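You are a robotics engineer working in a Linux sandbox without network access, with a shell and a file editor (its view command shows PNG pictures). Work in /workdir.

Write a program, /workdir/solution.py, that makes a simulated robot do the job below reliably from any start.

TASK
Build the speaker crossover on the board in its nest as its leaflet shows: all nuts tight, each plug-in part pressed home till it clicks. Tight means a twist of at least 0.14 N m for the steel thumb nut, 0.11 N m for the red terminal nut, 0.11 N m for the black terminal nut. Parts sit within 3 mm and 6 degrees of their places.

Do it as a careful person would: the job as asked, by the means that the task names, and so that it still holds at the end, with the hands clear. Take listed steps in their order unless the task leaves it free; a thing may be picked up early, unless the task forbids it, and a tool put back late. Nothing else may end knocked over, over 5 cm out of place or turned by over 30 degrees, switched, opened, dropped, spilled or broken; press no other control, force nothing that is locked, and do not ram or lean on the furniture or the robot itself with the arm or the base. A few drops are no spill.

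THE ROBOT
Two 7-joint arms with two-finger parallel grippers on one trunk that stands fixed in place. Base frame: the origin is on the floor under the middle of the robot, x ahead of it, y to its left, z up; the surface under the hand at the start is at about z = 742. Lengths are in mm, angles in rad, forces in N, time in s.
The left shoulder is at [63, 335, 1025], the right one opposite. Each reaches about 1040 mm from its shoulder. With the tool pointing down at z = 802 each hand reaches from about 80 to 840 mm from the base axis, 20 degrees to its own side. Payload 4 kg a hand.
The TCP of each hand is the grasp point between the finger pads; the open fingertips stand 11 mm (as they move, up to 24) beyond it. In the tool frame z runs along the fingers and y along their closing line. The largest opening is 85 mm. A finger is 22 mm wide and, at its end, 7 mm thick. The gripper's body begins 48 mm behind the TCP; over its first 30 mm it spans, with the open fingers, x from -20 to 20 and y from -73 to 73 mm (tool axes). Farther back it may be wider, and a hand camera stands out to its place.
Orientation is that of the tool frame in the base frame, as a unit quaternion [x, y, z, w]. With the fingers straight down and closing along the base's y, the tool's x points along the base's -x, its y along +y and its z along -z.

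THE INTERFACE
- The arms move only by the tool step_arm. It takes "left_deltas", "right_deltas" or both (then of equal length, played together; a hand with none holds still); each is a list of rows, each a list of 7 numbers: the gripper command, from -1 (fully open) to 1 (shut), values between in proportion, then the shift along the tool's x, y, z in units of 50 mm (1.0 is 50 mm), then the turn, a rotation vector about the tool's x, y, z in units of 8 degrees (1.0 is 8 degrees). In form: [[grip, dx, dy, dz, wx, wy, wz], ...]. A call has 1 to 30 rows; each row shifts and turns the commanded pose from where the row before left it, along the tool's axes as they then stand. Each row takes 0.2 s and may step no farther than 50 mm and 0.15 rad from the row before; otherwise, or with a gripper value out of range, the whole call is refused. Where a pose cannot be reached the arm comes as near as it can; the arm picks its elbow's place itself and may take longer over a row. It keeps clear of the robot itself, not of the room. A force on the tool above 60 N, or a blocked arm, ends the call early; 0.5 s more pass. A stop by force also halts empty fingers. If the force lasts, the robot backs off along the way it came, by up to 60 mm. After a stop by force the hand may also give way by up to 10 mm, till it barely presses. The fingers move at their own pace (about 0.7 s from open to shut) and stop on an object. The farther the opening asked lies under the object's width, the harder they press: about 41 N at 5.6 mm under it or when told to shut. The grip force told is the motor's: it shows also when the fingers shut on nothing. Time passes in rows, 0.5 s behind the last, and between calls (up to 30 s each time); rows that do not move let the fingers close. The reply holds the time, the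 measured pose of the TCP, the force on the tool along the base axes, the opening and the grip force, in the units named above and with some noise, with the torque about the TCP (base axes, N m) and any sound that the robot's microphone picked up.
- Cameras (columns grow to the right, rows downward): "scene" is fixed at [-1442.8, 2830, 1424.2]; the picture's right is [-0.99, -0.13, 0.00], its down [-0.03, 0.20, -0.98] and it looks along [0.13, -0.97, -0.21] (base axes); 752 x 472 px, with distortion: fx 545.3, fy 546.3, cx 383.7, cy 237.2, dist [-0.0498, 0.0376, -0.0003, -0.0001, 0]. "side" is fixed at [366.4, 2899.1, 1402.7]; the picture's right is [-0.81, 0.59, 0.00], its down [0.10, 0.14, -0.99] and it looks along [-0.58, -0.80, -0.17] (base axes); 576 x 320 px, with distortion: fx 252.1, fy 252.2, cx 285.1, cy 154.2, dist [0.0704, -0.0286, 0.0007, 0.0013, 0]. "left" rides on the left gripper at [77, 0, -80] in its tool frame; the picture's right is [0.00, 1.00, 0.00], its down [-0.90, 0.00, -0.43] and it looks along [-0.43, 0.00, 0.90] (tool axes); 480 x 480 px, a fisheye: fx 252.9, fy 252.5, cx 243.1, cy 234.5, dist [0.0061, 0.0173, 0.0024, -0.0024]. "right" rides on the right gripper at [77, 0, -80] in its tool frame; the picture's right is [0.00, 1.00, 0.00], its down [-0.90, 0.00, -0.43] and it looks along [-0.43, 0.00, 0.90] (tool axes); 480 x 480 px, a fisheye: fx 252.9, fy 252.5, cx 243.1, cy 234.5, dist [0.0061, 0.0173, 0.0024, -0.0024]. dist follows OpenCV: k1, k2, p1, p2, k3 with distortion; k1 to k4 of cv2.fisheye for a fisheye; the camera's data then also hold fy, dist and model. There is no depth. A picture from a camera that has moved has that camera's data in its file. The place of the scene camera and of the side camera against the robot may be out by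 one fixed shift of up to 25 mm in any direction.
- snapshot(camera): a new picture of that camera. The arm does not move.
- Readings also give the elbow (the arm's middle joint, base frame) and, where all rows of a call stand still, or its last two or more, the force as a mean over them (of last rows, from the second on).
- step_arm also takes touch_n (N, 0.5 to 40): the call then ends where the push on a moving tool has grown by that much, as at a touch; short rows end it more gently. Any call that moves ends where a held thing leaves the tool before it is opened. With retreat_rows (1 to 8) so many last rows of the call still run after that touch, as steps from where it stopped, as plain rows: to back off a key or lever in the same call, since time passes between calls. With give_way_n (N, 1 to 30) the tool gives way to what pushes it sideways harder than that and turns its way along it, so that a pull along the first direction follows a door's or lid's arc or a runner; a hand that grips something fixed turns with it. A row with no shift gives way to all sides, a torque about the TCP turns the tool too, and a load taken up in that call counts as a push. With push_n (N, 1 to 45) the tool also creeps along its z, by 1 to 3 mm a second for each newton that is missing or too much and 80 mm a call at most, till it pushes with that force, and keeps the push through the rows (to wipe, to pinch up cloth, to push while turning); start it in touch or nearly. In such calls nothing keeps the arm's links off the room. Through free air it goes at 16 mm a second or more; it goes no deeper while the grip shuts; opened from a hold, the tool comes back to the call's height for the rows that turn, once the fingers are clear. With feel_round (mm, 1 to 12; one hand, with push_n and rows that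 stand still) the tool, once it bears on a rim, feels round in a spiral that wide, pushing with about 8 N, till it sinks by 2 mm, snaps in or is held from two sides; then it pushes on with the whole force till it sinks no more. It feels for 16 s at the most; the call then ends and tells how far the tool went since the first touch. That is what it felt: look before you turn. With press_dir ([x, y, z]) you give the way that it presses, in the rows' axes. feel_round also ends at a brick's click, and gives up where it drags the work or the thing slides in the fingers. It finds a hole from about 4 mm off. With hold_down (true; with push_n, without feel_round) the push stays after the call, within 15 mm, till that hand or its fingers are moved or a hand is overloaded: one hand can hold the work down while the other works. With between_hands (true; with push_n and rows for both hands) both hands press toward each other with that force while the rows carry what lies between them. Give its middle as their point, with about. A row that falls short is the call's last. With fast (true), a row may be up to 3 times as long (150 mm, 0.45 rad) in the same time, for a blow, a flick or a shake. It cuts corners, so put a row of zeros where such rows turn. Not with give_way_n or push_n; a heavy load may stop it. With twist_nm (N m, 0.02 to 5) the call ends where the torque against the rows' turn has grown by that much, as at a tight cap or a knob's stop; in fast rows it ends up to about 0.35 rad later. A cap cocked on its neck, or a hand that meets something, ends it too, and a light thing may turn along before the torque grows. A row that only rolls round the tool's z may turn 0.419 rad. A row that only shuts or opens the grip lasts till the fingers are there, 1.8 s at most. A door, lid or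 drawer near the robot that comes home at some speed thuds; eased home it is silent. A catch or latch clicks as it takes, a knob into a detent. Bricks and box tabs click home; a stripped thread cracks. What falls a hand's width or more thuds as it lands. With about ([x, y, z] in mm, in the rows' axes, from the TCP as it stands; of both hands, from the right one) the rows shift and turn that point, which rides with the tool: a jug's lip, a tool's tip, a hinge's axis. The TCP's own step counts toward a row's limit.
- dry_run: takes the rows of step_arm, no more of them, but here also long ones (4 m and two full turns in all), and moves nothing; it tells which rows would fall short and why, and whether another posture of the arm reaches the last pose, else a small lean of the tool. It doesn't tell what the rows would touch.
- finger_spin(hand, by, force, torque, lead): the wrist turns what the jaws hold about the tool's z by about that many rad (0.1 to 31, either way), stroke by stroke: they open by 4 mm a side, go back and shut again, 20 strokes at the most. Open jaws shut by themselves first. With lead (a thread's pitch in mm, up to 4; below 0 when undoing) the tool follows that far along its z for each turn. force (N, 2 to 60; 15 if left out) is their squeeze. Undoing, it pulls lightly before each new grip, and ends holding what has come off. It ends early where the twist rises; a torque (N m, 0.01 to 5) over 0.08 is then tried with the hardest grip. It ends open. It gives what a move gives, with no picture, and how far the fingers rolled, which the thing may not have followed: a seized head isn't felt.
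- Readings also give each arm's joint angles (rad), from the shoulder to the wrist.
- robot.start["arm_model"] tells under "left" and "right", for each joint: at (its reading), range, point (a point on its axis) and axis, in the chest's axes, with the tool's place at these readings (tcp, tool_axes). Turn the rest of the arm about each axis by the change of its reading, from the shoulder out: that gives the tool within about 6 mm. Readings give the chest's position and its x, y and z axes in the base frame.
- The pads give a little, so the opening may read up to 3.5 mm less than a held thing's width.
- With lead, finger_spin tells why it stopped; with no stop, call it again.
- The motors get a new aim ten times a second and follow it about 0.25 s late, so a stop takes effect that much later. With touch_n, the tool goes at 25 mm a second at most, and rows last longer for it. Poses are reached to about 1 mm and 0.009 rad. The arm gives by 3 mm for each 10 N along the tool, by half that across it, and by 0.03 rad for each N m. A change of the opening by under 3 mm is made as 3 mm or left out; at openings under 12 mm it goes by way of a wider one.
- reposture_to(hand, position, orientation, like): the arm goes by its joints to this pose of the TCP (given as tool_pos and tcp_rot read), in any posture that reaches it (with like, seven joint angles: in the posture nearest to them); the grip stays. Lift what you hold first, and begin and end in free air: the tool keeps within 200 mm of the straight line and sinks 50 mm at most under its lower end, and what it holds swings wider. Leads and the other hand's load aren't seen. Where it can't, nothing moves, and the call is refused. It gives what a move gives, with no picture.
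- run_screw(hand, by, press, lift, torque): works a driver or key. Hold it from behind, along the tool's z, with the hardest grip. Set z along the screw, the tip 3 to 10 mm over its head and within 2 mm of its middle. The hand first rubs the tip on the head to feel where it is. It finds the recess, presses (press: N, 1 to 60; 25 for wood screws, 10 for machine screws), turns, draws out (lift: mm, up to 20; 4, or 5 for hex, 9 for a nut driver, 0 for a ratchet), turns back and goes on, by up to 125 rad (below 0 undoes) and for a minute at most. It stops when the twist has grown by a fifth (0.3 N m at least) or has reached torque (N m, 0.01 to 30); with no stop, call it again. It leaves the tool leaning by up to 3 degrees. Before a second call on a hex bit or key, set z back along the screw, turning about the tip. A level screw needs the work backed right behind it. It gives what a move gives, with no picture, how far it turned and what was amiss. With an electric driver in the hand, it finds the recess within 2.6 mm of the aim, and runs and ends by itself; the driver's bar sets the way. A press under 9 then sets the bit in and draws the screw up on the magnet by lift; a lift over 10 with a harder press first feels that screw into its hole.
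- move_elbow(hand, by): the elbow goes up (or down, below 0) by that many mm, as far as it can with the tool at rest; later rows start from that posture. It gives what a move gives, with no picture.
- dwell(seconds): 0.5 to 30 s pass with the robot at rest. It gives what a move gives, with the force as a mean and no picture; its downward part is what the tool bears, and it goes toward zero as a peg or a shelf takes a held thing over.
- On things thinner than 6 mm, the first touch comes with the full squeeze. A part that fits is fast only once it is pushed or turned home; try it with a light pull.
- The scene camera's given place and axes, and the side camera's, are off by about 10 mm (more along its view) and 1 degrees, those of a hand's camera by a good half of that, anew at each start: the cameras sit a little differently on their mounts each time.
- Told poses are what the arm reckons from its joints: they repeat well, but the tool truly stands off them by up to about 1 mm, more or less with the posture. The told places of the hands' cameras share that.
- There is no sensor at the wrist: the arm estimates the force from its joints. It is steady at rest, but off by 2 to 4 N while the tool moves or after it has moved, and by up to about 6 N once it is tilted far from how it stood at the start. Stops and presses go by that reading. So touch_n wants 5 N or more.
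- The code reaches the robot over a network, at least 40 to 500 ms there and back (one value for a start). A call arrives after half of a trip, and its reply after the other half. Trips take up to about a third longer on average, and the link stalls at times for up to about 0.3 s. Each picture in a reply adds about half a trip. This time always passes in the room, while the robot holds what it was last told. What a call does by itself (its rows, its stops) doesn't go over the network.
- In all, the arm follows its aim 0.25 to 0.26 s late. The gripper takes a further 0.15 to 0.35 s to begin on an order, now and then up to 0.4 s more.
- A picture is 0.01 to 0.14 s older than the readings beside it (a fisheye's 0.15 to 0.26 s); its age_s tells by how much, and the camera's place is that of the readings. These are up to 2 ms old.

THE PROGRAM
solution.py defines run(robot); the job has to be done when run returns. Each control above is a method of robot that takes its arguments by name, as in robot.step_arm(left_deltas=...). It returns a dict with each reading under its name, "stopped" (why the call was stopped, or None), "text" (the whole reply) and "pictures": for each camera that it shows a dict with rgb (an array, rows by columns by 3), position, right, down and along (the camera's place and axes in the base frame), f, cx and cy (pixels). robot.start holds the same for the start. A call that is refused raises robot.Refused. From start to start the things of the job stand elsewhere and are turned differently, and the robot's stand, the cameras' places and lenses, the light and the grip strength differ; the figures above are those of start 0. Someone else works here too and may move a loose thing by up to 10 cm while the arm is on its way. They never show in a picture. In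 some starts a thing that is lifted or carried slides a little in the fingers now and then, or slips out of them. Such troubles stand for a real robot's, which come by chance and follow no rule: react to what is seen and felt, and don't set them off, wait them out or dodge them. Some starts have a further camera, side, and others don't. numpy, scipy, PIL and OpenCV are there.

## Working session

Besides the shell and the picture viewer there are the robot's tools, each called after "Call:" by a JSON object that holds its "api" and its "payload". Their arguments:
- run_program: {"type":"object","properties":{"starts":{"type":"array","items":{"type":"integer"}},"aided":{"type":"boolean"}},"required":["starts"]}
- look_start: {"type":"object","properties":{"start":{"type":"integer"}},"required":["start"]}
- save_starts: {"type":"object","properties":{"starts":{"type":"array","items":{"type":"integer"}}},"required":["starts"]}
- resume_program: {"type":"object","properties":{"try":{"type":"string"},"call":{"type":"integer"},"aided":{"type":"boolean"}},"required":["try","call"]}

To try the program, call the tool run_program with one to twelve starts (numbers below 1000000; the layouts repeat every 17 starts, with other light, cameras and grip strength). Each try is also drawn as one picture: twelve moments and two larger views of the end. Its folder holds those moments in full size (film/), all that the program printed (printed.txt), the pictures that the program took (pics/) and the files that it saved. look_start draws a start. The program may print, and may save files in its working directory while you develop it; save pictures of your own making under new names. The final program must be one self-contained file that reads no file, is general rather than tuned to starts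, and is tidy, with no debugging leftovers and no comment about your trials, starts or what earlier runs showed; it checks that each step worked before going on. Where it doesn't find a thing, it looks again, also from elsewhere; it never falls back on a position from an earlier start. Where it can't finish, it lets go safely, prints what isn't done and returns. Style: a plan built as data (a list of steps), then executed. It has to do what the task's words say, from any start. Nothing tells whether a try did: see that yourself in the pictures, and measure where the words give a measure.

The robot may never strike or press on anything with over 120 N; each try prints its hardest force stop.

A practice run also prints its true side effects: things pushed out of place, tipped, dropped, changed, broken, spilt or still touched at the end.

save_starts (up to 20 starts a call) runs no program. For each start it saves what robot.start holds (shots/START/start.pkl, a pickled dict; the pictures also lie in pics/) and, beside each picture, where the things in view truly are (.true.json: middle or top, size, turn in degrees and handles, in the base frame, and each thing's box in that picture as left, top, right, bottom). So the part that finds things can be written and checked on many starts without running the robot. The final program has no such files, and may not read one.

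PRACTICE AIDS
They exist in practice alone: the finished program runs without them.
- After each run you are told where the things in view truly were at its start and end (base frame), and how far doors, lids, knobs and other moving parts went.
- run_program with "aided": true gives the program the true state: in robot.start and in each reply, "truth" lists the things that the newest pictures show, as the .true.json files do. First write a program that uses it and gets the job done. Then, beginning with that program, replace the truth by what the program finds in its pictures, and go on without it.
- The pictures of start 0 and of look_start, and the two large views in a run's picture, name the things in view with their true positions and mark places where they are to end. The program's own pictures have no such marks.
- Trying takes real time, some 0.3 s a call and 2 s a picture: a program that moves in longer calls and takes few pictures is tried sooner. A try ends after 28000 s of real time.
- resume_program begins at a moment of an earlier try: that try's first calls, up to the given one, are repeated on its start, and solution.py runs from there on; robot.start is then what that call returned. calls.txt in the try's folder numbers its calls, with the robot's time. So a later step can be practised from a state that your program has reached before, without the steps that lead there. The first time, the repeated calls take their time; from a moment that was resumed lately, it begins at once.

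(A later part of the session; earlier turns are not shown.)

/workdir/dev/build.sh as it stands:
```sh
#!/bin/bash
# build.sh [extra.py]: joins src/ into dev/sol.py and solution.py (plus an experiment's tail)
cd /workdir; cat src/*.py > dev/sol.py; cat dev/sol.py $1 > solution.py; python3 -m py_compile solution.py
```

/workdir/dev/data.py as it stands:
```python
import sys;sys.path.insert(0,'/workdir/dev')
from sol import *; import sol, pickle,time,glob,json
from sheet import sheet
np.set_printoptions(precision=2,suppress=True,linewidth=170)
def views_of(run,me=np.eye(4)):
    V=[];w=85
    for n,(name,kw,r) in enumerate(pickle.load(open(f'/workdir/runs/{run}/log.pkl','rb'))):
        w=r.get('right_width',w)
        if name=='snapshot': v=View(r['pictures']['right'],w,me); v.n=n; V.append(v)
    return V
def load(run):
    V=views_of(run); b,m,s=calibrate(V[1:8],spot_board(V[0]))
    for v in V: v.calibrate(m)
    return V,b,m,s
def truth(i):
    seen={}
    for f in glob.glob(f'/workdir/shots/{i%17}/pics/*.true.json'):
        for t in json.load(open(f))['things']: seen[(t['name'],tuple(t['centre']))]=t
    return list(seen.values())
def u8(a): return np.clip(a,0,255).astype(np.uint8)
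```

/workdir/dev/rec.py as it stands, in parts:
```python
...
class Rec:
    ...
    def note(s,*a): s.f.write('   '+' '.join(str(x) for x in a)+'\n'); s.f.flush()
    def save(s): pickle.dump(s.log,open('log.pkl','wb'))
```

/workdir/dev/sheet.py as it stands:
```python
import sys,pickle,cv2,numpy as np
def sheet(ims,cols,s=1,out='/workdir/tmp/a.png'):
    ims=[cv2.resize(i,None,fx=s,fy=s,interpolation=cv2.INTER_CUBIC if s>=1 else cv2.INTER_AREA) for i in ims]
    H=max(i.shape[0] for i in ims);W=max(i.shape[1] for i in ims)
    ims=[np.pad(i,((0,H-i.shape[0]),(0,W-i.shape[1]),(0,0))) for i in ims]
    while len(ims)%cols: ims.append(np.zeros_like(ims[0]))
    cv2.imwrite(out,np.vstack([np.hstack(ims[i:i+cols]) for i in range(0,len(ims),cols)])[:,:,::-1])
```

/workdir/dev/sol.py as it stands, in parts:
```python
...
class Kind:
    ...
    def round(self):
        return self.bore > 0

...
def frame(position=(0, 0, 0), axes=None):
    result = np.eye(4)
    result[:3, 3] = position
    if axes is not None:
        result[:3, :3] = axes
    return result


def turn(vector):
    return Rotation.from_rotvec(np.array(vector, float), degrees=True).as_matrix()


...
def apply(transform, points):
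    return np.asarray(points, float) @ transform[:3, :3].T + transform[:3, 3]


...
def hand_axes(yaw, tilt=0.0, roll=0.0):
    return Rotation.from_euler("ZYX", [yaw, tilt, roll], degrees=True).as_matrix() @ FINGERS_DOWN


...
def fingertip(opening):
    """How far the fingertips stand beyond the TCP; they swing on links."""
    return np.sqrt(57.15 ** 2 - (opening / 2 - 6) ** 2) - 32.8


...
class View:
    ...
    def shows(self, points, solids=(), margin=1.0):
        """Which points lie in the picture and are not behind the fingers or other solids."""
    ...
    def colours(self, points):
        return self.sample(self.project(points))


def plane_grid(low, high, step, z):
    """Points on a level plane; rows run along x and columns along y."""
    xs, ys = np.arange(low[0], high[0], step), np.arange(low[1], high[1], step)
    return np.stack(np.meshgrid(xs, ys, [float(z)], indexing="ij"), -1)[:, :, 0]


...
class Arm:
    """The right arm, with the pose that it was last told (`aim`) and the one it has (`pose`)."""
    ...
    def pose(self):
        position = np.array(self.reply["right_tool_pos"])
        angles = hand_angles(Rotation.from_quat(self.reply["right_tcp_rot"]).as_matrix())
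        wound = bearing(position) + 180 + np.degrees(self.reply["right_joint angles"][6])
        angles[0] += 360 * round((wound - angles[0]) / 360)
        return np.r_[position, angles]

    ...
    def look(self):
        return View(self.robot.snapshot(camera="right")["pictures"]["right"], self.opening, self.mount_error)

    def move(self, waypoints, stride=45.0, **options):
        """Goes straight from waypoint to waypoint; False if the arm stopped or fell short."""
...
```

```bash
cd /workdir && sed -n 20,200p runs/007_start0/trace.txt | cut -c1-600; ls runs/007_start0/pics
```

```text
#20 t39.4 step_arm {'right_deltas': 15} too=[568.9, -513.9, 854.8] con=[0.2, -0.7, -1.0] wid=85.1 gri=0.2  
#21 t40.8 step_arm {'right_deltas': 2} too=[568.9, -513.5, 854.8] con=[-0.6, 0.0, -0.6] wid=85.1 gri=0.0  
#22 snapshot
#23 t43.7 step_arm {'right_deltas': 6} too=[569.4, -434.8, 882.9] con=[1.7, 2.5, -1.4] wid=85.1 gri=0.0  
#24 t45.0 step_arm {'right_deltas': 2} too=[569.2, -434.8, 882.4] con=[0.7, 2.6, -2.2] wid=85.1 gri=0.0  
#25 snapshot
   [ 569.97 -435.    760.21] -0.34275473198105977 [ 3.  -0.5  4.9] 0.95
#26 t50.7 step_arm {'right_deltas': 15} too=[438.8, -474.5, 881.0] con=[-1.0, 1.1, -2.3] wid=85.1 gri=0.0  
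#27 t52.8 step_arm {'right_deltas': 1} too=[438.8, -474.0, 880.8] con=[1.0, -0.1, -1.7] wid=36.5 gri=0.2  
#28 t54.2 step_arm {'right_deltas': 2} too=[438.8, -474.0, 880.8] con=[1.1, -0.2, -1.7] wid=36.5 gri=0.1  
#29 snapshot
   black terminal nut [438.0, -474.0, 749.0] 111.0 0
#30 t56.5 step_arm {'right_deltas': 3} too=[438.1, -474.0, 780.7] con=[0.8, 0.7, -1.8] wid=36.5 gri=0.0  
#31 t57.9 step_arm {'right_deltas': 2} too=[438.3, -474.2, 771.1] con=[1.9, 1.5, -1.8] wid=36.5 gri=0.0  
#32 t59.7 step_arm {'right_deltas': 1} too=[438.2, -474.0, 771.0] con=[2.0, 1.6, -1.7] wid=19.9 gri=40.8  
#33 t61.0 step_arm {'right_deltas': 2} too=[438.2, -474.0, 771.0] con=[2.0, 1.7, -1.6] wid=19.9 gri=40.6  
#34 snapshot
   black terminal nut [438.0, -474.0, 749.0] 111.0 0
#35 t64.0 step_arm {'right_deltas': 6} too=[438.3, -473.8, 881.5] con=[0.4, 0.7, -1.1] wid=19.9 gri=41.3  
#36 t68.2 step_arm {'right_deltas': 15} too=[506.4, -362.0, 821.0] con=[1.5, 1.2, 0.4] wid=19.9 gri=40.8  
#37 t69.7 step_arm {'right_deltas': 2} too=[506.6, -362.1, 821.2] con=[1.5, 1.1, 0.4] wid=19.9 gri=40.7  
#38 snapshot
   black terminal nut [506.0, -363.0, 799.0] 21.0 0
#39 t74.4 step_arm {'right_deltas': 20, 'touch_n': 6} too=[506.8, -362.4, 809.0] con=[-0.8, 2.9, 0.5] wid=19.9 gri=40.5 stopped in row 15 (right hand): the force on the tool changed by as much as was asked; the commanded pose now  
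   touch at -3.4151363476197503
#40 t75.8 step_arm {'right_deltas': 2} too=[506.8, -362.4, 809.0] con=[-0.8, 2.9, 0.4] wid=19.9 gri=41.2  
#41 snapshot
   black terminal nut [506.0, -363.0, 787.0] 21.0 0
#42 t122.3 finger_spin {'hand': 'right', 'by': 9.42, 'force': 20, 'torque': 0.2, 'lead': 1.0} too=[505.9, -362.8, 806.9] con=[0.8, 2.5, -2.4] wid=29.6 gri=0.0  {'fingers rolled': 9.425, 'strokes': 5}
   time: 122.3
left_tool_pos: [350.0, 299.8, 1100.3]
left_tcp_rot: [0.0, 1.0, 0.0, 0.0]
left_contact_force: [1.6, 0.4, -0.9]
left_mean force: [1.68, 0.37, -0.97]
left_ft_torque: [-0.02, 0.36, 0.0]
left_width: 85.1
left_grip_force: 0.1
left_joint angles: [0.042, -0.047, -0.052, 1.731, -0.003, 1.459, 3.046]
left_elbow: [39.9, 336.0, 1445.1]
right_tool_pos: [505.9, -362.8, 806.9]
right_tcp_rot: [-0.707, 0.707, 0.001, 0.001]
right_contact_force: [0.8, 2.5, -2.4]
right_mean force: [0.86, 2.43, -2.34]
right_ft_torque: [-0.36, 0.09, -0.07]
right_width: 29.6
right_grip_force: 0.0
right_joint angles: [0.159, 0.654, 0.349, 1.838, -0.328, 0.705, -1.194]
right_elbow: [316.0, -294.9, 1357.2]
chest position: [0.1, -0.0, 1024.7]
chest axes: [[1.0, 0.0, 0.0], [0.0, 1.0, 0.0], [0.0, 0.0, 1.0]]
fingers rolled: 9.425
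strokes: 5
   [ 5.059e+02 -3.628e+02  8.069e+02  9.000e+01 -2.000e-01  0.000e+00]
#43 snapshot
   black terminal nut [506.0, -363.0, 786.0] -159.0 0
#44 t169.5 finger_spin {'hand': 'right', 'by': 9.42, 'force': 20, 'torque': 0.2, 'lead': 1.0} too=[505.8, -363.3, 805.6] con=[1.2, 0.8, -1.7] wid=29.6 gri=0.0  {'fingers rolled': 9.425, 'strokes': 5}
   time: 169.5
left_tool_pos: [350.0, 299.8, 1100.3]
left_tcp_rot: [0.0, 1.0, 0.0, 0.0]
left_contact_force: [1.5, 0.6, -1.1]
left_mean force: [1.52, 0.64, -1.16]
left_ft_torque: [-0.02, 0.34, -0.02]
left_width: 85.1
left_grip_force: 0.0
left_joint angles: [0.044, -0.047, -0.052, 1.731, -0.002, 1.459, 3.046]
left_elbow: [39.9, 336.0, 1445.1]
right_tool_pos: [505.8, -363.3, 805.6]
right_tcp_rot: [0.711, -0.703, -0.003, 0.001]
right_contact_force: [1.2, 0.8, -1.7]
right_mean force: [1.27, 0.84, -1.64]
right_ft_torque: [-0.07, 0.11, -0.05]
right_width: 29.6
right_grip_force: 0.0
right_joint angles: [0.188, 0.665, 0.394, 1.836, -0.37, 0.719, -1.147]
right_elbow: [317.9, -286.9, 1354.1]
chest position: [0.1, -0.0, 1024.7]
chest axes: [[1.0, 0.0, 0.0], [0.0, 1.0, 0.0], [0.0, 0.0, 1.0]]
fingers rolled: 9.425
strokes: 5
   [ 5.058e+02 -3.633e+02  8.056e+02  9.060e+01 -2.000e-01  3.000e-01]
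#45 snapshot
   black terminal nut [505.0, -363.0, 784.0] 21.0 0
#46 t215.6 finger_spin {'hand': 'right', 'by': 9.42, 'force': 20, 'torque': 0.2, 'lead': 1.0} too=[505.9, -362.9, 804.7] con=[1.4, -0.2, -1.0] wid=29.6 gri=0.1  {'fingers rolled': 9.425, 'strokes': 5}
   time: 215.6
left_tool_pos: [350.0, 299.8, 1100.3]
left_tcp_rot: [0.0, 1.0, 0.0, 0.0]
left_contact_force: [1.4, -0.3, -1.4]
left_mean force: [1.39, -0.3, -1.4]
left_ft_torque: [0.03, 0.26, -0.07]
left_width: 85.1
left_grip_force: 0.0
left_joint angles: [0.044, -0.047, -0.052, 1.731, -0.003, 1.459, 3.046]
left_elbow: [39.9, 336.0, 1445.1]
right_tool_pos: [505.9, -362.9, 804.7]
right_tcp_rot: [0.711, -0.703, -0.006, 0.007]
right_contact_force: [1.4, -0.2, -1.0]
right_mean force: [1.43, -0.2, -0.96]
right_ft_torque: [0.07, 0.31, -0.08]
right_width: 29.6
right_grip_force: 0.1
right_joint angles: [0.204, 0.677, 0.419, 1.824, -0.382, 0.74, -1.138]
right_elbow: [321.0, -281.8, 1351.0]
chest position: [0.1, -0.0, 1024.7]
chest axes: [[1.0, 0.0, 0.0], [0.0, 1.0, 0.0], [0.0, 0.0, 1.0]]
fingers rolled: 9.425
strokes: 5
   [ 5.059e+02 -3.629e+02  8.047e+02  9.060e+01  1.000e-01  1.100e+00]
#47 snapshot
   black terminal nut [505.0, -364.0, 783.0] -158.0 0
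#48 t263.4 finger_spin {'hand': 'right', 'by': 9.42, 'force': 20, 'torque': 0.2, 'lead': 1.0} too=[506.6, -363.0, 802.9] con=[0.6, 1.4, -1.5] wid=29.6 gri=0.0  {'fingers rolled': 9.425, 'strokes': 5}
   time: 263.4
left_tool_pos: [350.0, 299.8, 1100.3]
left_tcp_rot: [0.0, 1.0, 0.0, 0.0]
left_contact_force: [1.1, -0.3, -1.4]
left_mean force: [1.15, -0.36, -1.39]
left_ft_torque: [0.1, 0.23, -0.04]
left_width: 85.1
left_grip_force: 0.0
left_joint angles: [0.044, -0.047, -0.052, 1.731, -0.002, 1.459, 3.046]
left_elbow: [39.9, 336.0, 1445.1]
right_tool_pos: [506.6, -363.0, 802.9]
right_tcp_rot: [0.715, -0.699, -0.004, 0.006]
right_contact_force: [0.6, 1.4, -1.5]
right_mean force: [0.35, 1.93, -1.37]
right_ft_torque: [-0.08, 0.16, 0.02]
right_width: 29.6
right_grip_force: 0.0
right_joint angles: [0.204, 0.679, 0.417, 1.826, -0.386, 0.733, -1.122]
right_elbow: [321.9, -281.9, 1351.0]
chest position: [0.1, -0.0, 1024.7]
chest axes: [[1.0, 0.0, 0.0], [0.0, 1.0, 0.0], [0.0, 0.0, 1.0]]
fingers rolled: 9.425
strokes: 5
   [ 5.066e+02 -3.630e+02  8.029e+02  9.130e+01  2.000e-01  8.000e-01]
#49 snapshot
   black terminal nut [506.0, -363.0, 781.0] 22.0 0
#50 t276.5 finger_spin {'hand': 'right', 'by': 9.42, 'force': 20, 'torque': 0.2, 'lead': 1.0} too=[506.6, -362.7, 803.1] con=[1.4, 0.7, -0.5] wid=29.3 gri=0.0 the twist at the wrist rose to the torque asked for {'fingers rolled': 0.035, 'strokes': 2}
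   time: 276.5
left_tool_pos: [350.0, 299.8, 1100.3]
left_tcp_rot: [0.0, 1.0, 0.0, 0.0]
left_contact_force: [1.1, -0.2, -1.4]
left_mean force: [1.1, -0.26, -1.4]
left_ft_torque: [0.11, 0.23, -0.03]
left_width: 85.1
left_grip_force: 0.0
left_joint angles: [0.044, -0.047, -0.052, 1.731, -0.002, 1.459, 3.046]
left_elbow: [39.9, 336.0, 1445.1]
right_tool_pos: [506.6, -362.7, 803.1]
right_tcp_rot: [-0.676, 0.737, 0.003, -0.003]
right_contact_force: [1.4, 0.7, -0.5]
right_mean force: [1.39, 0.8, -0.58]
right_ft_torque: [-0.03, 0.16, 0.09]
right_width: 29.3
right_grip_force: 0.0
right_joint angles: [0.22, 0.681, 0.445, 1.831, -0.417, 0.733, -1.203]
right_elbow: [321.9, -277.0, 1350.0]
chest position: [0.1, -0.0, 1024.7]
chest axes: [[1.0, 0.0, 0.0], [0.0, 1.0, 0.0], [0.0, 0.0, 1.0]]
fingers rolled: 0.035
strokes: 2
stopped: the twist at the wrist rose to the torque asked for
   [ 5.066e+02 -3.627e+02  8.031e+02  8.510e+01  0.000e+00  5.000e-01]
#51 snapshot
   black terminal nut [506.0, -363.0, 781.0] 23.0 0
000_left.json
000_left.png
000_right.json
000_right.png
000_scene.json
000_scene.png
000_side.json
000_side.png
005_right.json
005_right.png
009_right.json
009_right.png
013_right.json
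013_right.png
017_right.json
017_right.png
021_right.json
021_right.png
025_right.json
025_right.png
029_right.json
029_right.png
032_right.json
032_right.png
037_right.json
037_right.png
043_right.json
043_right.png
049_right.json
049_right.png
053_right.json
053_right.png
056_right.json
056_right.png
059_right.json
059_right.png
062_right.json
062_right.png
065_right.json
065_right.png
067_right.json
067_right.png
```

```bash
cd /workdir && tail -32 runs/007_start0/calls.txt | cut -c1-200; python3 -c "
import sys; sys.path.insert(0,'dev')
from data import *
V=views_of('007_start0')
sheet([u8(v.rgb) for v in V[8:14]],3)
"
```

```text
20 39.4 s step_arm
21 40.8 s step_arm
22 41.3 s snapshot
23 43.7 s step_arm
24 45.0 s step_arm
25 45.6 s snapshot
26 50.7 s step_arm
27 52.8 s step_arm
28 54.2 s step_arm
29 54.7 s snapshot
30 56.5 s step_arm
31 57.9 s step_arm
32 59.7 s step_arm
33 61.0 s step_arm
34 61.5 s snapshot
35 64.0 s step_arm
36 68.2 s step_arm
37 69.7 s step_arm
38 70.2 s snapshot
39 74.4 s step_arm
40 75.8 s step_arm
41 76.2 s snapshot
42 122.3 s finger_spin
43 122.9 s snapshot
44 169.5 s finger_spin
45 170.0 s snapshot
46 215.6 s finger_spin
47 216.0 s snapshot
48 263.4 s finger_spin
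49 264.0 s snapshot
50 276.5 s finger_spin
51 277.0 s snapshot
```

View /workdir/tmp/a.png

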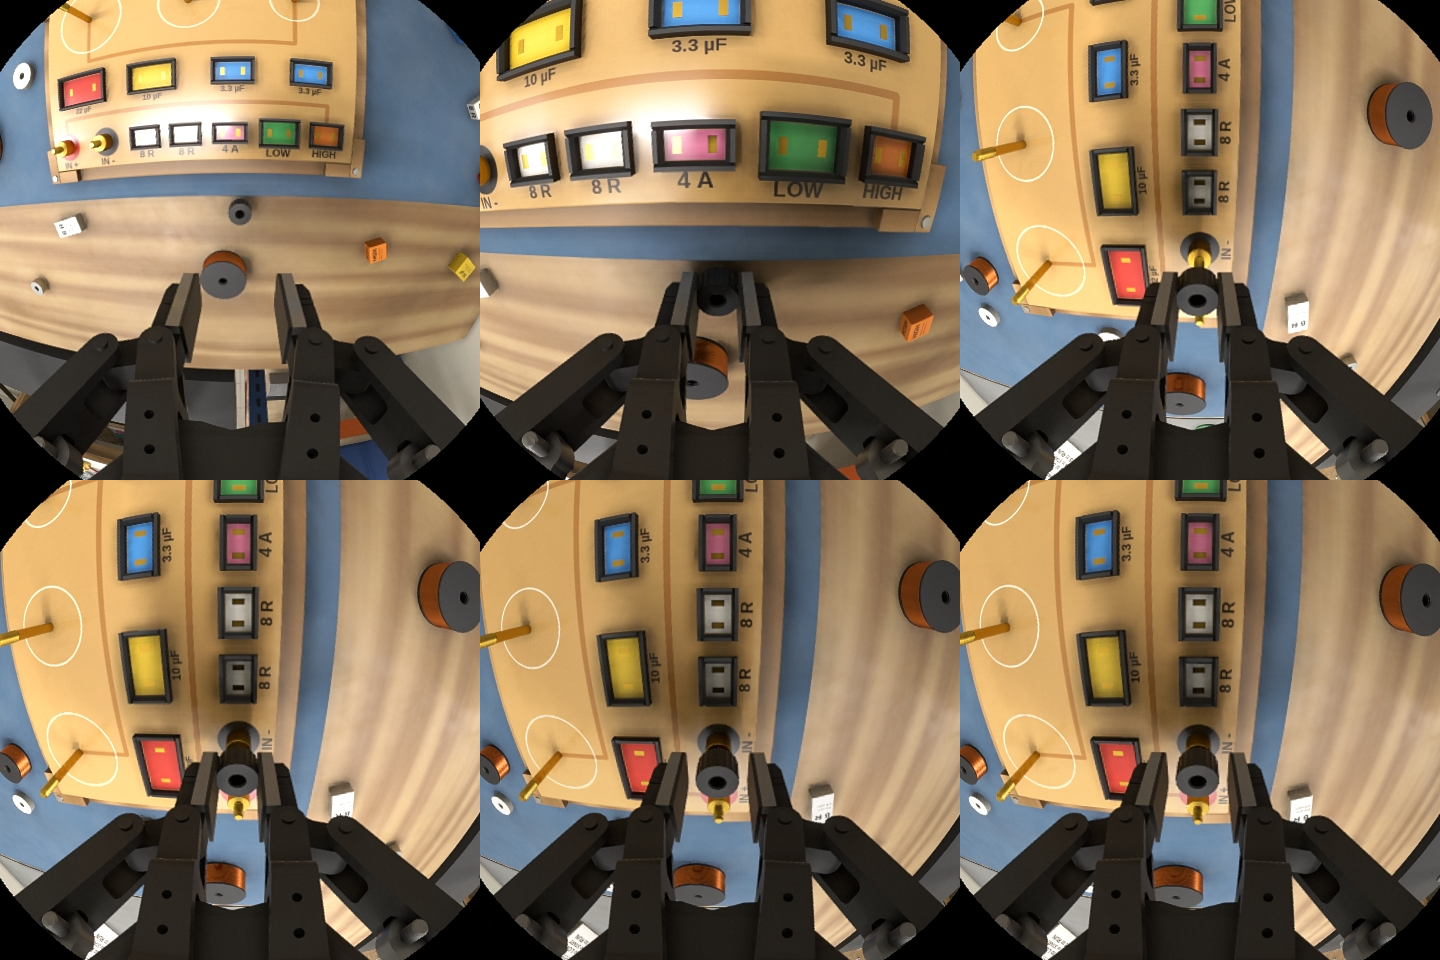

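```bash
cd /workdir
cat > dev/x_common.py <<'EOF'
import sys; sys.path.insert(0,'/workdir/dev')
from rec import Rec
def look_pose(point,yaw,tilt,distance):
    return np.r_[np.asarray(point)-hand_axes(yaw,tilt)@(40,0,distance),yaw,tilt,0]
def still(arm,n=2,**o): arm.reply=arm.robot.step_arm(right_deltas=[[float(arm.grip),0,0,0,0,0,0]]*n,**o)
def jaws(arm,w): arm.grip=1-w/42.5; still(arm,1)
def snap(arm,name=None,rest=True):
    if rest: still(arm)
    v=arm.look(); r=arm.robot.log[-1][2]
    if name:
        for t in r.get('truth',[]):
            if name in t['name']: arm.robot.note(t['name'],t['centre'],t['yaw'],t['tilt'],t['size'])
    return v
EOF
cat dev/x_common.py > dev/x_mech2.py; cat >> dev/x_mech2.py <<'EOF'
def run(robot):
    robot=Rec(robot); arm=Arm(robot); arm.grip=1-arm.opening/42.5
    board=frame((570,-435,760))
    try:
        def up(): arm.move([[*arm.aim[:2],890,*arm.aim[3:]]],stride=20)
        up()
        def fetch(p,w,h,name,depth):
            arm.move([[p[0],p[1],890,180,0,0]]); jaws(arm,min(85,w+16))
            z=p[2]+h/2-depth+fingertip(w)
            arm.move([[p[0],p[1],z+10,180,0,0]]); arm.move([[p[0],p[1],z,180,0,0]],stride=5)
            jaws(arm,0); snap(arm,name); up(); return h-depth+fingertip(w)
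        def put(below,tip,seat,name):
            P=apply(board,(46,85,tip)); zt=P[2]+below
            arm.move([[P[0],P[1],890,180,0,0],[P[0],P[1],zt+8,180,0,0]],stride=20); snap(arm,name)
            arm.move([[P[0],P[1],760+seat+below-4,180,0,0]],stride=1.5,touch_n=6); robot.note('touch at bottom height',arm.pose[2]-below-760); snap(arm,name)
        b=fetch((528,-178,755),56,26,'large',16); put(b,46,0,'large'); jaws(arm,70); up()
        b=fetch((589,-258,746),27,8,'disc',6); put(b,46,26,'disc'); jaws(arm,40); up()
        b=fetch((644,-211,749),22,14,'thumb',9); put(b,46,34,'thumb')
        for k in range(3):
            arm.reply=robot.finger_spin(hand='right',by=25,force=20,torque=0.24,lead=1.0); arm.aim=arm.pose
            robot.note(np.round(arm.pose,1)); arm.grip=1-arm.opening/42.5
            snap(arm,'thumb',False)
            if arm.reply['stopped']: break
        up()
        arm.move([[641-60,-690,890,180,0,0]]); jaws(arm,60); snap(arm,'blue')
    finally: robot.save()
EOF
dev/build.sh dev/x_mech2.py
```

```text
(no output)
```

Call:
{"api": "resume_program", "payload": {"try": "007_start0", "call": 50, "aided": true}}

```text
start 0: the program ran to its end; ended at 556 s after 59 calls; force stops 0; side effects: none; picture: runs/008_start0/film.png
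truly, at the start (base frame, mm): large copper coil middle [528.0, -178.0, 755.0], turned -149.0 degrees; white clamp disc middle [746.0, -265.0, 746.0], turned 53.0 degrees; medium copper coil middle [373.0, -458.0, 751.0], turned -56.0 degrees; white clamp disc middle [589.0, -258.0, 746.0], turned -65.0 degrees; small copper coil middle [718.0, -324.0, 751.0], turned -131.0 degrees; white clamp disc middle [648.0, -134.0, 746.0], turned 146.0 degrees; red terminal nut middle [405.0, -826.0, 749.0], turned -164.0 degrees; black terminal nut middle [438.0, -474.0, 749.0], turned 111.0 degrees; steel thumb nut middle [707.0, -484.0, 749.0], turned -105.0 degrees; steel thumb nut middle [338.0, -203.0, 747.0], turned 85.0 degrees; steel thumb nut middle [644.0, -211.0, 749.0], turned -107.0 degrees; red capacitor middle [492.0, -769.0, 753.0], turned 136.0 degrees; yellow capacitor middle [370.0, -763.0, 749.0], turned -121.0 degrees; blue capacitor middle [713.0, -568.0, 749.0], turned 95.0 degrees; blue capacitor middle [641.0, -690.0, 749.0], turned -133.0 degrees; white resistor middle [425.0, -293.0, 746.0], turned -168.0 degrees
truly, at the end (base frame, mm): large copper coil middle [617.0, -351.0, 773.0], turned -152.0 degrees; white clamp disc middle [746.0, -265.0, 746.0], turned 53.0 degrees; medium copper coil middle [373.0, -458.0, 751.0], turned -56.0 degrees; white clamp disc middle [616.0, -350.0, 790.0], turned -60.0 degrees; small copper coil middle [718.0, -324.0, 751.0], turned -131.0 degrees; white clamp disc middle [648.0, -134.0, 746.0], turned 146.0 degrees; black terminal nut middle [506.0, -363.0, 781.0], turned 23.0 degrees; steel thumb nut middle [707.0, -484.0, 749.0], turned -105.0 degrees; steel thumb nut middle [338.0, -203.0, 747.0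], turned 85.0 degrees; steel thumb nut middle [616.0, -350.0, 801.0], turned -119.0 degrees; red capacitor middle [492.0, -769.0, 753.0], turned 136.0 degrees; yellow capacitor middle [370.0, -763.0, 749.0], turned -121.0 degrees; blue capacitor middle [713.0, -568.0, 749.0], turned 95.0 degrees; blue capacitor middle [641.0, -690.0, 749.0], turned -133.0 degrees; white resistor middle [425.0, -293.0, 746.0], turned -168.0 degrees; white resistor middle [565.0, -726.0, 748.0], turned -144.0 degrees
```

```bash
cd /workdir && cat $(ls -d runs/* | tail -1)/trace.txt | cut -c1-300
```

```text
#1 t278.6 step_arm {'right_deltas': 5} too=[506.7, -363.0, 890.6] con=[0.2, 1.0, -2.9] wid=29.3 gri=0.1  
#2 t282.2 step_arm {'right_deltas': 13} too=[528.4, -178.4, 889.8] con=[0.8, 2.3, -1.3] wid=29.3 gri=0.0  
#3 t284.5 step_arm {'right_deltas': 1} too=[528.1, -178.6, 889.7] con=[0.8, 1.6, -0.9] wid=72.0 gri=0.0  
#4 t286.1 step_arm {'right_deltas': 3} too=[527.8, -178.2, 781.8] con=[0.8, 1.7, -0.1] wid=72.0 gri=0.0  
#5 t287.5 step_arm {'right_deltas': 2} too=[528.1, -178.1, 771.6] con=[0.8, 1.7, -0.6] wid=72.0 gri=0.0  
#6 t289.9 step_arm {'right_deltas': 1} too=[528.2, -177.9, 772.0] con=[0.5, 1.1, -1.7] wid=55.7 gri=40.6  
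#7 t291.2 step_arm {'right_deltas': 2} too=[528.2, -177.8, 772.0] con=[1.2, 1.3, -1.8] wid=55.7 gri=40.3  
#8 snapshot
   large copper coil [528.0, -178.0, 755.0] -149.0 0 [56.0, 56.0, 26.0]
#9 t294.3 step_arm {'right_deltas': 6} too=[527.7, -178.7, 890.2] con=[1.2, 2.3, -4.4] wid=55.7 gri=40.5  
#10 t297.8 step_arm {'right_deltas': 13} too=[616.1, -350.0, 843.1] con=[1.9, 0.9, -3.5] wid=55.7 gri=40.1  
#11 t299.3 step_arm {'right_deltas': 2} too=[616.2, -350.1, 843.6] con=[1.4, 0.5, -3.1] wid=55.7 gri=40.7  
#12 snapshot
   large copper coil [616.0, -350.0, 827.0] -149.0 0 [56.0, 56.0, 26.0]
#13 t307.0 step_arm {'right_deltas': 30, 'touch_n': 6} too=[616.1, -350.6, 798.2] con=[0.2, 1.8, -3.6] wid=55.7 gri=40.5  
#14 t309.8 step_arm {'right_deltas': 9, 'touch_n': 6} too=[616.2, -350.7, 789.9] con=[1.7, 1.8, -4.2] wid=55.7 gri=39.9 stopped in row 9 (right hand): the force on the tool changed by as much as was asked; the commanded pose now l 
   touch at bottom height -0.04582921900077963
#15 t311.1 step_arm {'right_deltas': 2} too=[616.6, -350.6, 789.9] con=[1.8, 1.8, -4.8] wid=55.7 gri=40.3  
#16 snapshot
   large copper coil [617.0, -351.0, 773.0] -149.0 0 [56.0, 56.0, 26.0]
#17 t313.6 step_arm {'right_deltas': 1} too=[616.7, -350.7, 790.2] con=[1.8, 1.1, -2.2] wid=69.9 gri=0.0  
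#18 t315.9 step_arm {'right_deltas': 6} too=[616.2, -349.4, 890.8] con=[0.5, 1.5, 0.2] wid=69.9 gri=0.0  
#19 t317.5 step_arm {'right_deltas': 3} too=[588.6, -256.8, 889.5] con=[1.1, 1.3, -1.4] wid=69.9 gri=0.1  
#20 t319.3 step_arm {'right_deltas': 1} too=[588.8, -257.0, 889.5] con=[2.1, 1.7, -0.6] wid=43.1 gri=0.1  
#21 t320.9 step_arm {'right_deltas': 3} too=[588.5, -257.3, 777.6] con=[3.5, 0.6, -2.2] wid=43.1 gri=0.2  
#22 t322.2 step_arm {'right_deltas': 2} too=[589.1, -257.4, 767.8] con=[1.1, 1.2, -2.2] wid=43.1 gri=0.0  
#23 t324.5 step_arm {'right_deltas': 1} too=[589.1, -257.5, 767.8] con=[1.1, 1.3, -1.9] wid=26.8 gri=40.7  
#24 t325.8 step_arm {'right_deltas': 2} too=[589.1, -257.5, 767.8] con=[1.2, 1.3, -1.8] wid=26.8 gri=41.0  
#25 snapshot
   white clamp disc [746.0, -265.0, 746.0] 53.0 0 [27.0, 27.0, 8.0]
   white clamp disc [589.0, -258.0, 746.0] -65.0 0 [27.0, 27.0, 8.0]
   white clamp disc [648.0, -134.0, 746.0] 146.0 0 [27.0, 27.0, 8.0]
#26 t329.0 step_arm {'right_deltas': 7} too=[588.4, -257.3, 889.0] con=[1.2, 0.4, -0.1] wid=26.8 gri=41.4  
#27 t331.6 step_arm {'right_deltas': 8} too=[615.9, -349.1, 839.6] con=[0.9, 1.0, -1.8] wid=26.8 gri=40.5  
#28 t333.0 step_arm {'right_deltas': 2} too=[615.9, -349.1, 839.6] con=[0.9, 1.0, -1.7] wid=26.8 gri=40.7  
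#29 snapshot
   white clamp disc [746.0, -265.0, 746.0] 53.0 0 [27.0, 27.0, 8.0]
   white clamp disc [616.0, -349.0, 819.0] -62.0 0 [27.0, 27.0, 8.0]
   white clamp disc [648.0, -134.0, 746.0] 146.0 0 [27.0, 27.0, 8.0]
#30 t339.5 step_arm {'right_deltas': 22, 'touch_n': 6} too=[615.9, -349.5, 810.4] con=[0.1, 1.2, -1.4] wid=26.8 gri=41.1 stopped in row 22 (right hand): the force on the tool changed by as much as was asked; the commanded pose now  
   touch at bottom height 24.544263308999348
#31 t340.9 step_arm {'right_deltas': 2} too=[616.0, -349.4, 810.4] con=[0.1, 1.4, -1.5] wid=26.8 gri=40.9  
#32 snapshot
   white clamp disc [746.0, -265.0, 746.0] 53.0 0 [27.0, 27.0, 8.0]
   white clamp disc [616.0, -350.0, 790.0] -62.0 0 [27.0, 27.0, 8.0]
   white clamp disc [648.0, -134.0, 746.0] 146.0 0 [27.0, 27.0, 8.0]
#33 t343.6 step_arm {'right_deltas': 1} too=[616.0, -349.5, 810.4] con=[2.2, 1.1, -0.3] wid=40.5 gri=0.0  
#34 t345.5 step_arm {'right_deltas': 4} too=[616.1, -349.4, 890.0] con=[2.5, 0.2, -0.7] wid=40.5 gri=0.1  
#35 t347.2 step_arm {'right_deltas': 4} too=[644.1, -211.1, 889.8] con=[3.0, 0.2, -0.8] wid=40.5 gri=0.0  
#36 t349.0 step_arm {'right_deltas': 1} too=[643.7, -211.0, 889.6] con=[2.1, 2.0, -2.1] wid=37.2 gri=0.1  
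#37 t350.5 step_arm {'right_deltas': 3} too=[643.7, -210.9, 780.8] con=[1.3, 1.7, -1.4] wid=37.2 gri=0.1  
#38 t351.8 step_arm {'right_deltas': 2} too=[644.0, -210.9, 771.4] con=[0.2, 1.0, -0.7] wid=37.2 gri=0.2  
#39 t353.6 step_arm {'right_deltas': 1} too=[644.0, -210.9, 771.4] con=[0.2, 1.1, -0.7] wid=22.0 gri=40.8  
#40 t355.0 step_arm {'right_deltas': 2} too=[644.0, -210.9, 771.4] con=[0.2, 1.1, -0.6] wid=22.0 gri=40.7  
#41 snapshot
   steel thumb nut [707.0, -484.0, 749.0] -105.0 0 [22.0, 22.0, 14.0]
   steel thumb nut [338.0, -203.0, 747.0] 85.0 0 [22.0, 22.0, 14.0]
   steel thumb nut [644.0, -211.0, 749.0] -107.0 0 [22.0, 22.0, 14.0]
#42 t357.9 step_arm {'right_deltas': 6} too=[643.9, -210.9, 890.1] con=[1.4, 2.2, -1.8] wid=22.0 gri=41.0  
#43 t361.1 step_arm {'right_deltas': 11} too=[616.1, -350.5, 842.9] con=[1.9, 0.2, -1.0] wid=22.0 gri=40.9  
#44 t362.5 step_arm {'right_deltas': 2} too=[616.1, -350.7, 843.2] con=[1.5, 1.0, -1.2] wid=22.0 gri=40.7  
#45 snapshot
   steel thumb nut [707.0, -484.0, 749.0] -105.0 0 [22.0, 22.0, 14.0]
   steel thumb nut [338.0, -203.0, 747.0] 85.0 0 [22.0, 22.0, 14.0]
   steel thumb nut [616.0, -351.0, 821.0] -107.0 0 [22.0, 22.0, 14.0]
#46 t366.7 step_arm {'right_deltas': 16, 'touch_n': 6} too=[616.2, -350.0, 829.1] con=[2.4, 0.2, 1.1] wid=22.0 gri=40.6 stopped in row 13 (right hand): the force on the tool changed by as much as was asked; the commanded pose now  
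   touch at bottom height 39.969142813409235
#47 t368.2 step_arm {'right_deltas': 2} too=[616.2, -350.0, 829.1] con=[2.4, 0.2, 0.7] wid=22.0 gri=41.1  
#48 snapshot
   steel thumb nut [707.0, -484.0, 749.0] -105.0 0 [22.0, 22.0, 14.0]
   steel thumb nut [338.0, -203.0, 747.0] 85.0 0 [22.0, 22.0, 14.0]
   steel thumb nut [616.0, -350.0, 807.0] -107.0 0 [22.0, 22.0, 14.0]
#49 t431.6 finger_spin {'hand': 'right', 'by': 25, 'force': 20, 'torque': 0.24, 'lead': 1.0} too=[616.4, -350.6, 826.1] con=[0.7, 0.0, -1.3] wid=32.5 gri=0.1  {'fingers rolled': 16.057, 'strokes': 6}
   [ 6.164e+02 -3.506e+02  8.261e+02 -1.990e+01 -3.000e-01  5.000e-01]
#50 snapshot
   steel thumb nut [707.0, -484.0, 749.0] -105.0 0 [22.0, 22.0, 14.0]
   steel thumb nut [338.0, -203.0, 747.0] 85.0 0 [22.0, 22.0, 14.0]
   steel thumb nut [616.0, -350.0, 804.0] 53.0 0 [22.0, 22.0, 14.0]
#51 t504.4 finger_spin {'hand': 'right', 'by': 25, 'force': 20, 'torque': 0.24, 'lead': 1.0} too=[616.8, -349.7, 823.5] con=[0.1, -0.6, -0.2] wid=32.5 gri=0.0  {'fingers rolled': 15.708, 'strokes': 6}
   [ 6.168e+02 -3.497e+02  8.235e+02 -2.020e+01 -9.000e-01 -1.000e-01]
#52 snapshot
   steel thumb nut [707.0, -484.0, 749.0] -105.0 0 [22.0, 22.0, 14.0]
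   steel thumb nut [338.0, -203.0, 747.0] 85.0 0 [22.0, 22.0, 14.0]
   steel thumb nut [616.0, -350.0, 802.0] -125.0 0 [22.0, 22.0, 14.0]
#53 t544.7 finger_spin {'hand': 'right', 'by': 25, 'force': 20, 'torque': 0.24, 'lead': 1.0} too=[616.1, -349.9, 821.9] con=[0.5, 2.9, -1.5] wid=32.5 gri=0.2 the twist at the wrist rose to the torque asked for {'fingers rolled': 5.62, 'strokes': 4}
   [ 6.161e+02 -3.499e+02  8.219e+02  4.710e+01 -7.000e-01 -6.000e-01]
#54 snapshot
   steel thumb nut [707.0, -484.0, 749.0] -105.0 0 [22.0, 22.0, 14.0]
   steel thumb nut [338.0, -203.0, 747.0] 85.0 0 [22.0, 22.0, 14.0]
   steel thumb nut [616.0, -350.0, 801.0] -119.0 0 [22.0, 22.0, 14.0]
#55 t547.3 step_arm {'right_deltas': 4} too=[615.3, -350.2, 890.1] con=[2.2, 1.8, -0.5] wid=32.5 gri=0.0  
#56 t551.9 step_arm {'right_deltas': 18} too=[580.7, -689.3, 890.0] con=[1.2, 1.7, -0.4] wid=32.5 gri=0.0  
#57 t553.6 step_arm {'right_deltas': 1} too=[580.7, -689.7, 890.7] con=[1.1, 1.7, -1.4] wid=60.4 gri=0.2  
#58 t555.1 step_arm {'right_deltas': 2} too=[580.7, -689.7, 890.7] con=[1.1, 1.7, -1.5] wid=60.4 gri=0.1  
#59 snapshot
   blue capacitor [713.0, -568.0, 749.0] 95.0 90 [25.0, 14.0, 22.0]
   blue capacitor [641.0, -690.0, 749.0] -133.0 90 [25.0, 14.0, 22.0]
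```

```bash
cd /workdir && for d in runs/006_start* runs/007* runs/008*; do echo $d $(stat -c '%w | %y' $d/trace.txt | cut -c12-19,38-58) $(stat -c '%y' $d/film.png | cut -c12-19) $(tail -1 $d/calls.txt); done; ls -la --time-style=full-iso runs/008_start0/pics | head -40
```

```text
runs/006_start0 23:19:14 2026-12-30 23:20:49. 00:00:00 35 63.5 s snapshot
runs/006_start1 23:19:16 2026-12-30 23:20:47. 00:00:00 35 60.4 s snapshot
runs/006_start10 23:18:47 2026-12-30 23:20:10. 00:00:00 35 46.9 s snapshot
runs/006_start11 23:18:47 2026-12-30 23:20:06. 00:00:00 35 44.9 s snapshot
runs/006_start2 23:18:22 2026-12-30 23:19:38. 00:00:00 35 49.4 s snapshot
runs/006_start3 23:18:42 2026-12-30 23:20:06. 00:00:00 35 51.0 s snapshot
runs/006_start4 23:18:21 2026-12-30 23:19:46. 00:00:00 35 56.8 s snapshot
runs/006_start5 23:18:45 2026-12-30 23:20:14. 00:00:00 35 54.4 s snapshot
runs/006_start6 23:19:11 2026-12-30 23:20:30. 00:00:00 35 48.0 s snapshot
runs/006_start7 23:19:11 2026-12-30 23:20:35. 00:00:00 35 54.2 s snapshot
runs/006_start8 23:18:23 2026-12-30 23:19:43. 00:00:00 35 54.3 s snapshot
runs/006_start9 23:18:23 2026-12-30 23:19:51. 00:00:00 35 61.0 s snapshot
runs/007_start0 23:24:08 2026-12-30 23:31:27. 00:00:00 51 277.0 s snapshot
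runs/008_start0 23:40:10 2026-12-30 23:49:33. 00:00:00 109 555.5 s snapshot
total 3768
drwxr-xr-x 2 agent agent   4096 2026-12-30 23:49:33.808582243 +0000 .
drwxr-xr-x 4 agent agent   4096 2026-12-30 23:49:55.539234885 +0000 ..
-rw-r--r-- 1 agent agent    274 1970-01-01 00:00:00.000000000 +0000 076_right.json
-rw-r--r-- 1 agent agent 276981 1970-01-01 00:00:00.000000000 +0000 076_right.png
-rw-r--r-- 1 agent agent    272 1970-01-01 00:00:00.000000000 +0000 081_right.json
-rw-r--r-- 1 agent agent 284384 1970-01-01 00:00:00.000000000 +0000 081_right.png
-rw-r--r-- 1 agent agent    274 1970-01-01 00:00:00.000000000 +0000 086_right.json
-rw-r--r-- 1 agent agent 280755 1970-01-01 00:00:00.000000000 +0000 086_right.png
-rw-r--r-- 1 agent agent    272 1970-01-01 00:00:00.000000000 +0000 095_right.json
-rw-r--r-- 1 agent agent 274750 1970-01-01 00:00:00.000000000 +0000 095_right.png
-rw-r--r-- 1 agent agent    272 1970-01-01 00:00:00.000000000 +0000 100_right.json
-rw-r--r-- 1 agent agent 289182 1970-01-01 00:00:00.000000000 +0000 100_right.png
-rw-r--r-- 1 agent agent    272 1970-01-01 00:00:00.000000000 +0000 103_right.json
-rw-r--r-- 1 agent agent 282359 1970-01-01 00:00:00.000000000 +0000 103_right.png
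-rw-r--r-- 1 agent agent    272 1970-01-01 00:00:00.000000000 +0000 113_right.json
-rw-r--r-- 1 agent agent 272908 1970-01-01 00:00:00.000000000 +0000 113_right.png
-rw-r--r-- 1 agent agent    272 1970-01-01 00:00:00.000000000 +0000 118_right.json
-rw-r--r-- 1 agent agent 287262 1970-01-01 00:00:00.000000000 +0000 118_right.png
-rw-r--r-- 1 agent agent    273 1970-01-01 00:00:00.000000000 +0000 121_right.json
-rw-r--r-- 1 agent agent 282837 1970-01-01 00:00:00.000000000 +0000 121_right.png
-rw-r--r-- 1 agent agent    272 1970-01-01 00:00:00.000000000 +0000 124_right.json
-rw-r--r-- 1 agent agent 311019 1970-01-01 00:00:00.000000000 +0000 124_right.png
-rw-r--r-- 1 agent agent    271 1970-01-01 00:00:00.000000000 +0000 127_right.json
-rw-r--r-- 1 agent agent 315030 1970-01-01 00:00:00.000000000 +0000 127_right.png
-rw-r--r-- 1 agent agent    273 1970-01-01 00:00:00.000000000 +0000 130_right.json
-rw-r--r-- 1 agent agent 333512 1970-01-01 00:00:00.000000000 +0000 130_right.png
-rw-r--r-- 1 agent agent    274 1970-01-01 00:00:00.000000000 +0000 135_right.json
-rw-r--r-- 1 agent agent 282198 1970-01-01 00:00:00.000000000 +0000 135_right.png
```

```bash
cd /workdir
cat > tmp/v.py <<'EOF'
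import sys; sys.path.insert(0,'/workdir/dev')
from data import *
D=pickle.load(open('/workdir/tmp/D.pkl','rb'))
ims=[]
for i in (0,1,2,3):
    V,b,m=D[i]
    for t in truth(i):
        if t['tilt']>45:
            c=np.array(t['centre'])+(0,0,t['size'][1]/2)
            F=frame(c,turn((0,0,t['yaw']+90)))
            v=min(V[8:],key=lambda v: np.linalg.norm(v.eye-c)+1000*(not v.shows(c[None])[0]))
            g=plane_grid((-30,-30),(30,30),0.4,0)[::-1,::-1]
            im=u8(v.colours(apply(F,g))).copy(); cv2.putText(im,f"{i} {t['name'][:6]} {t['yaw']:.0f}",(2,10),0,0.4,(0,255,0)); ims.append(im)
sheet(ims,8)
EOF
python3 tmp/v.py
```

```text
(no output)
```

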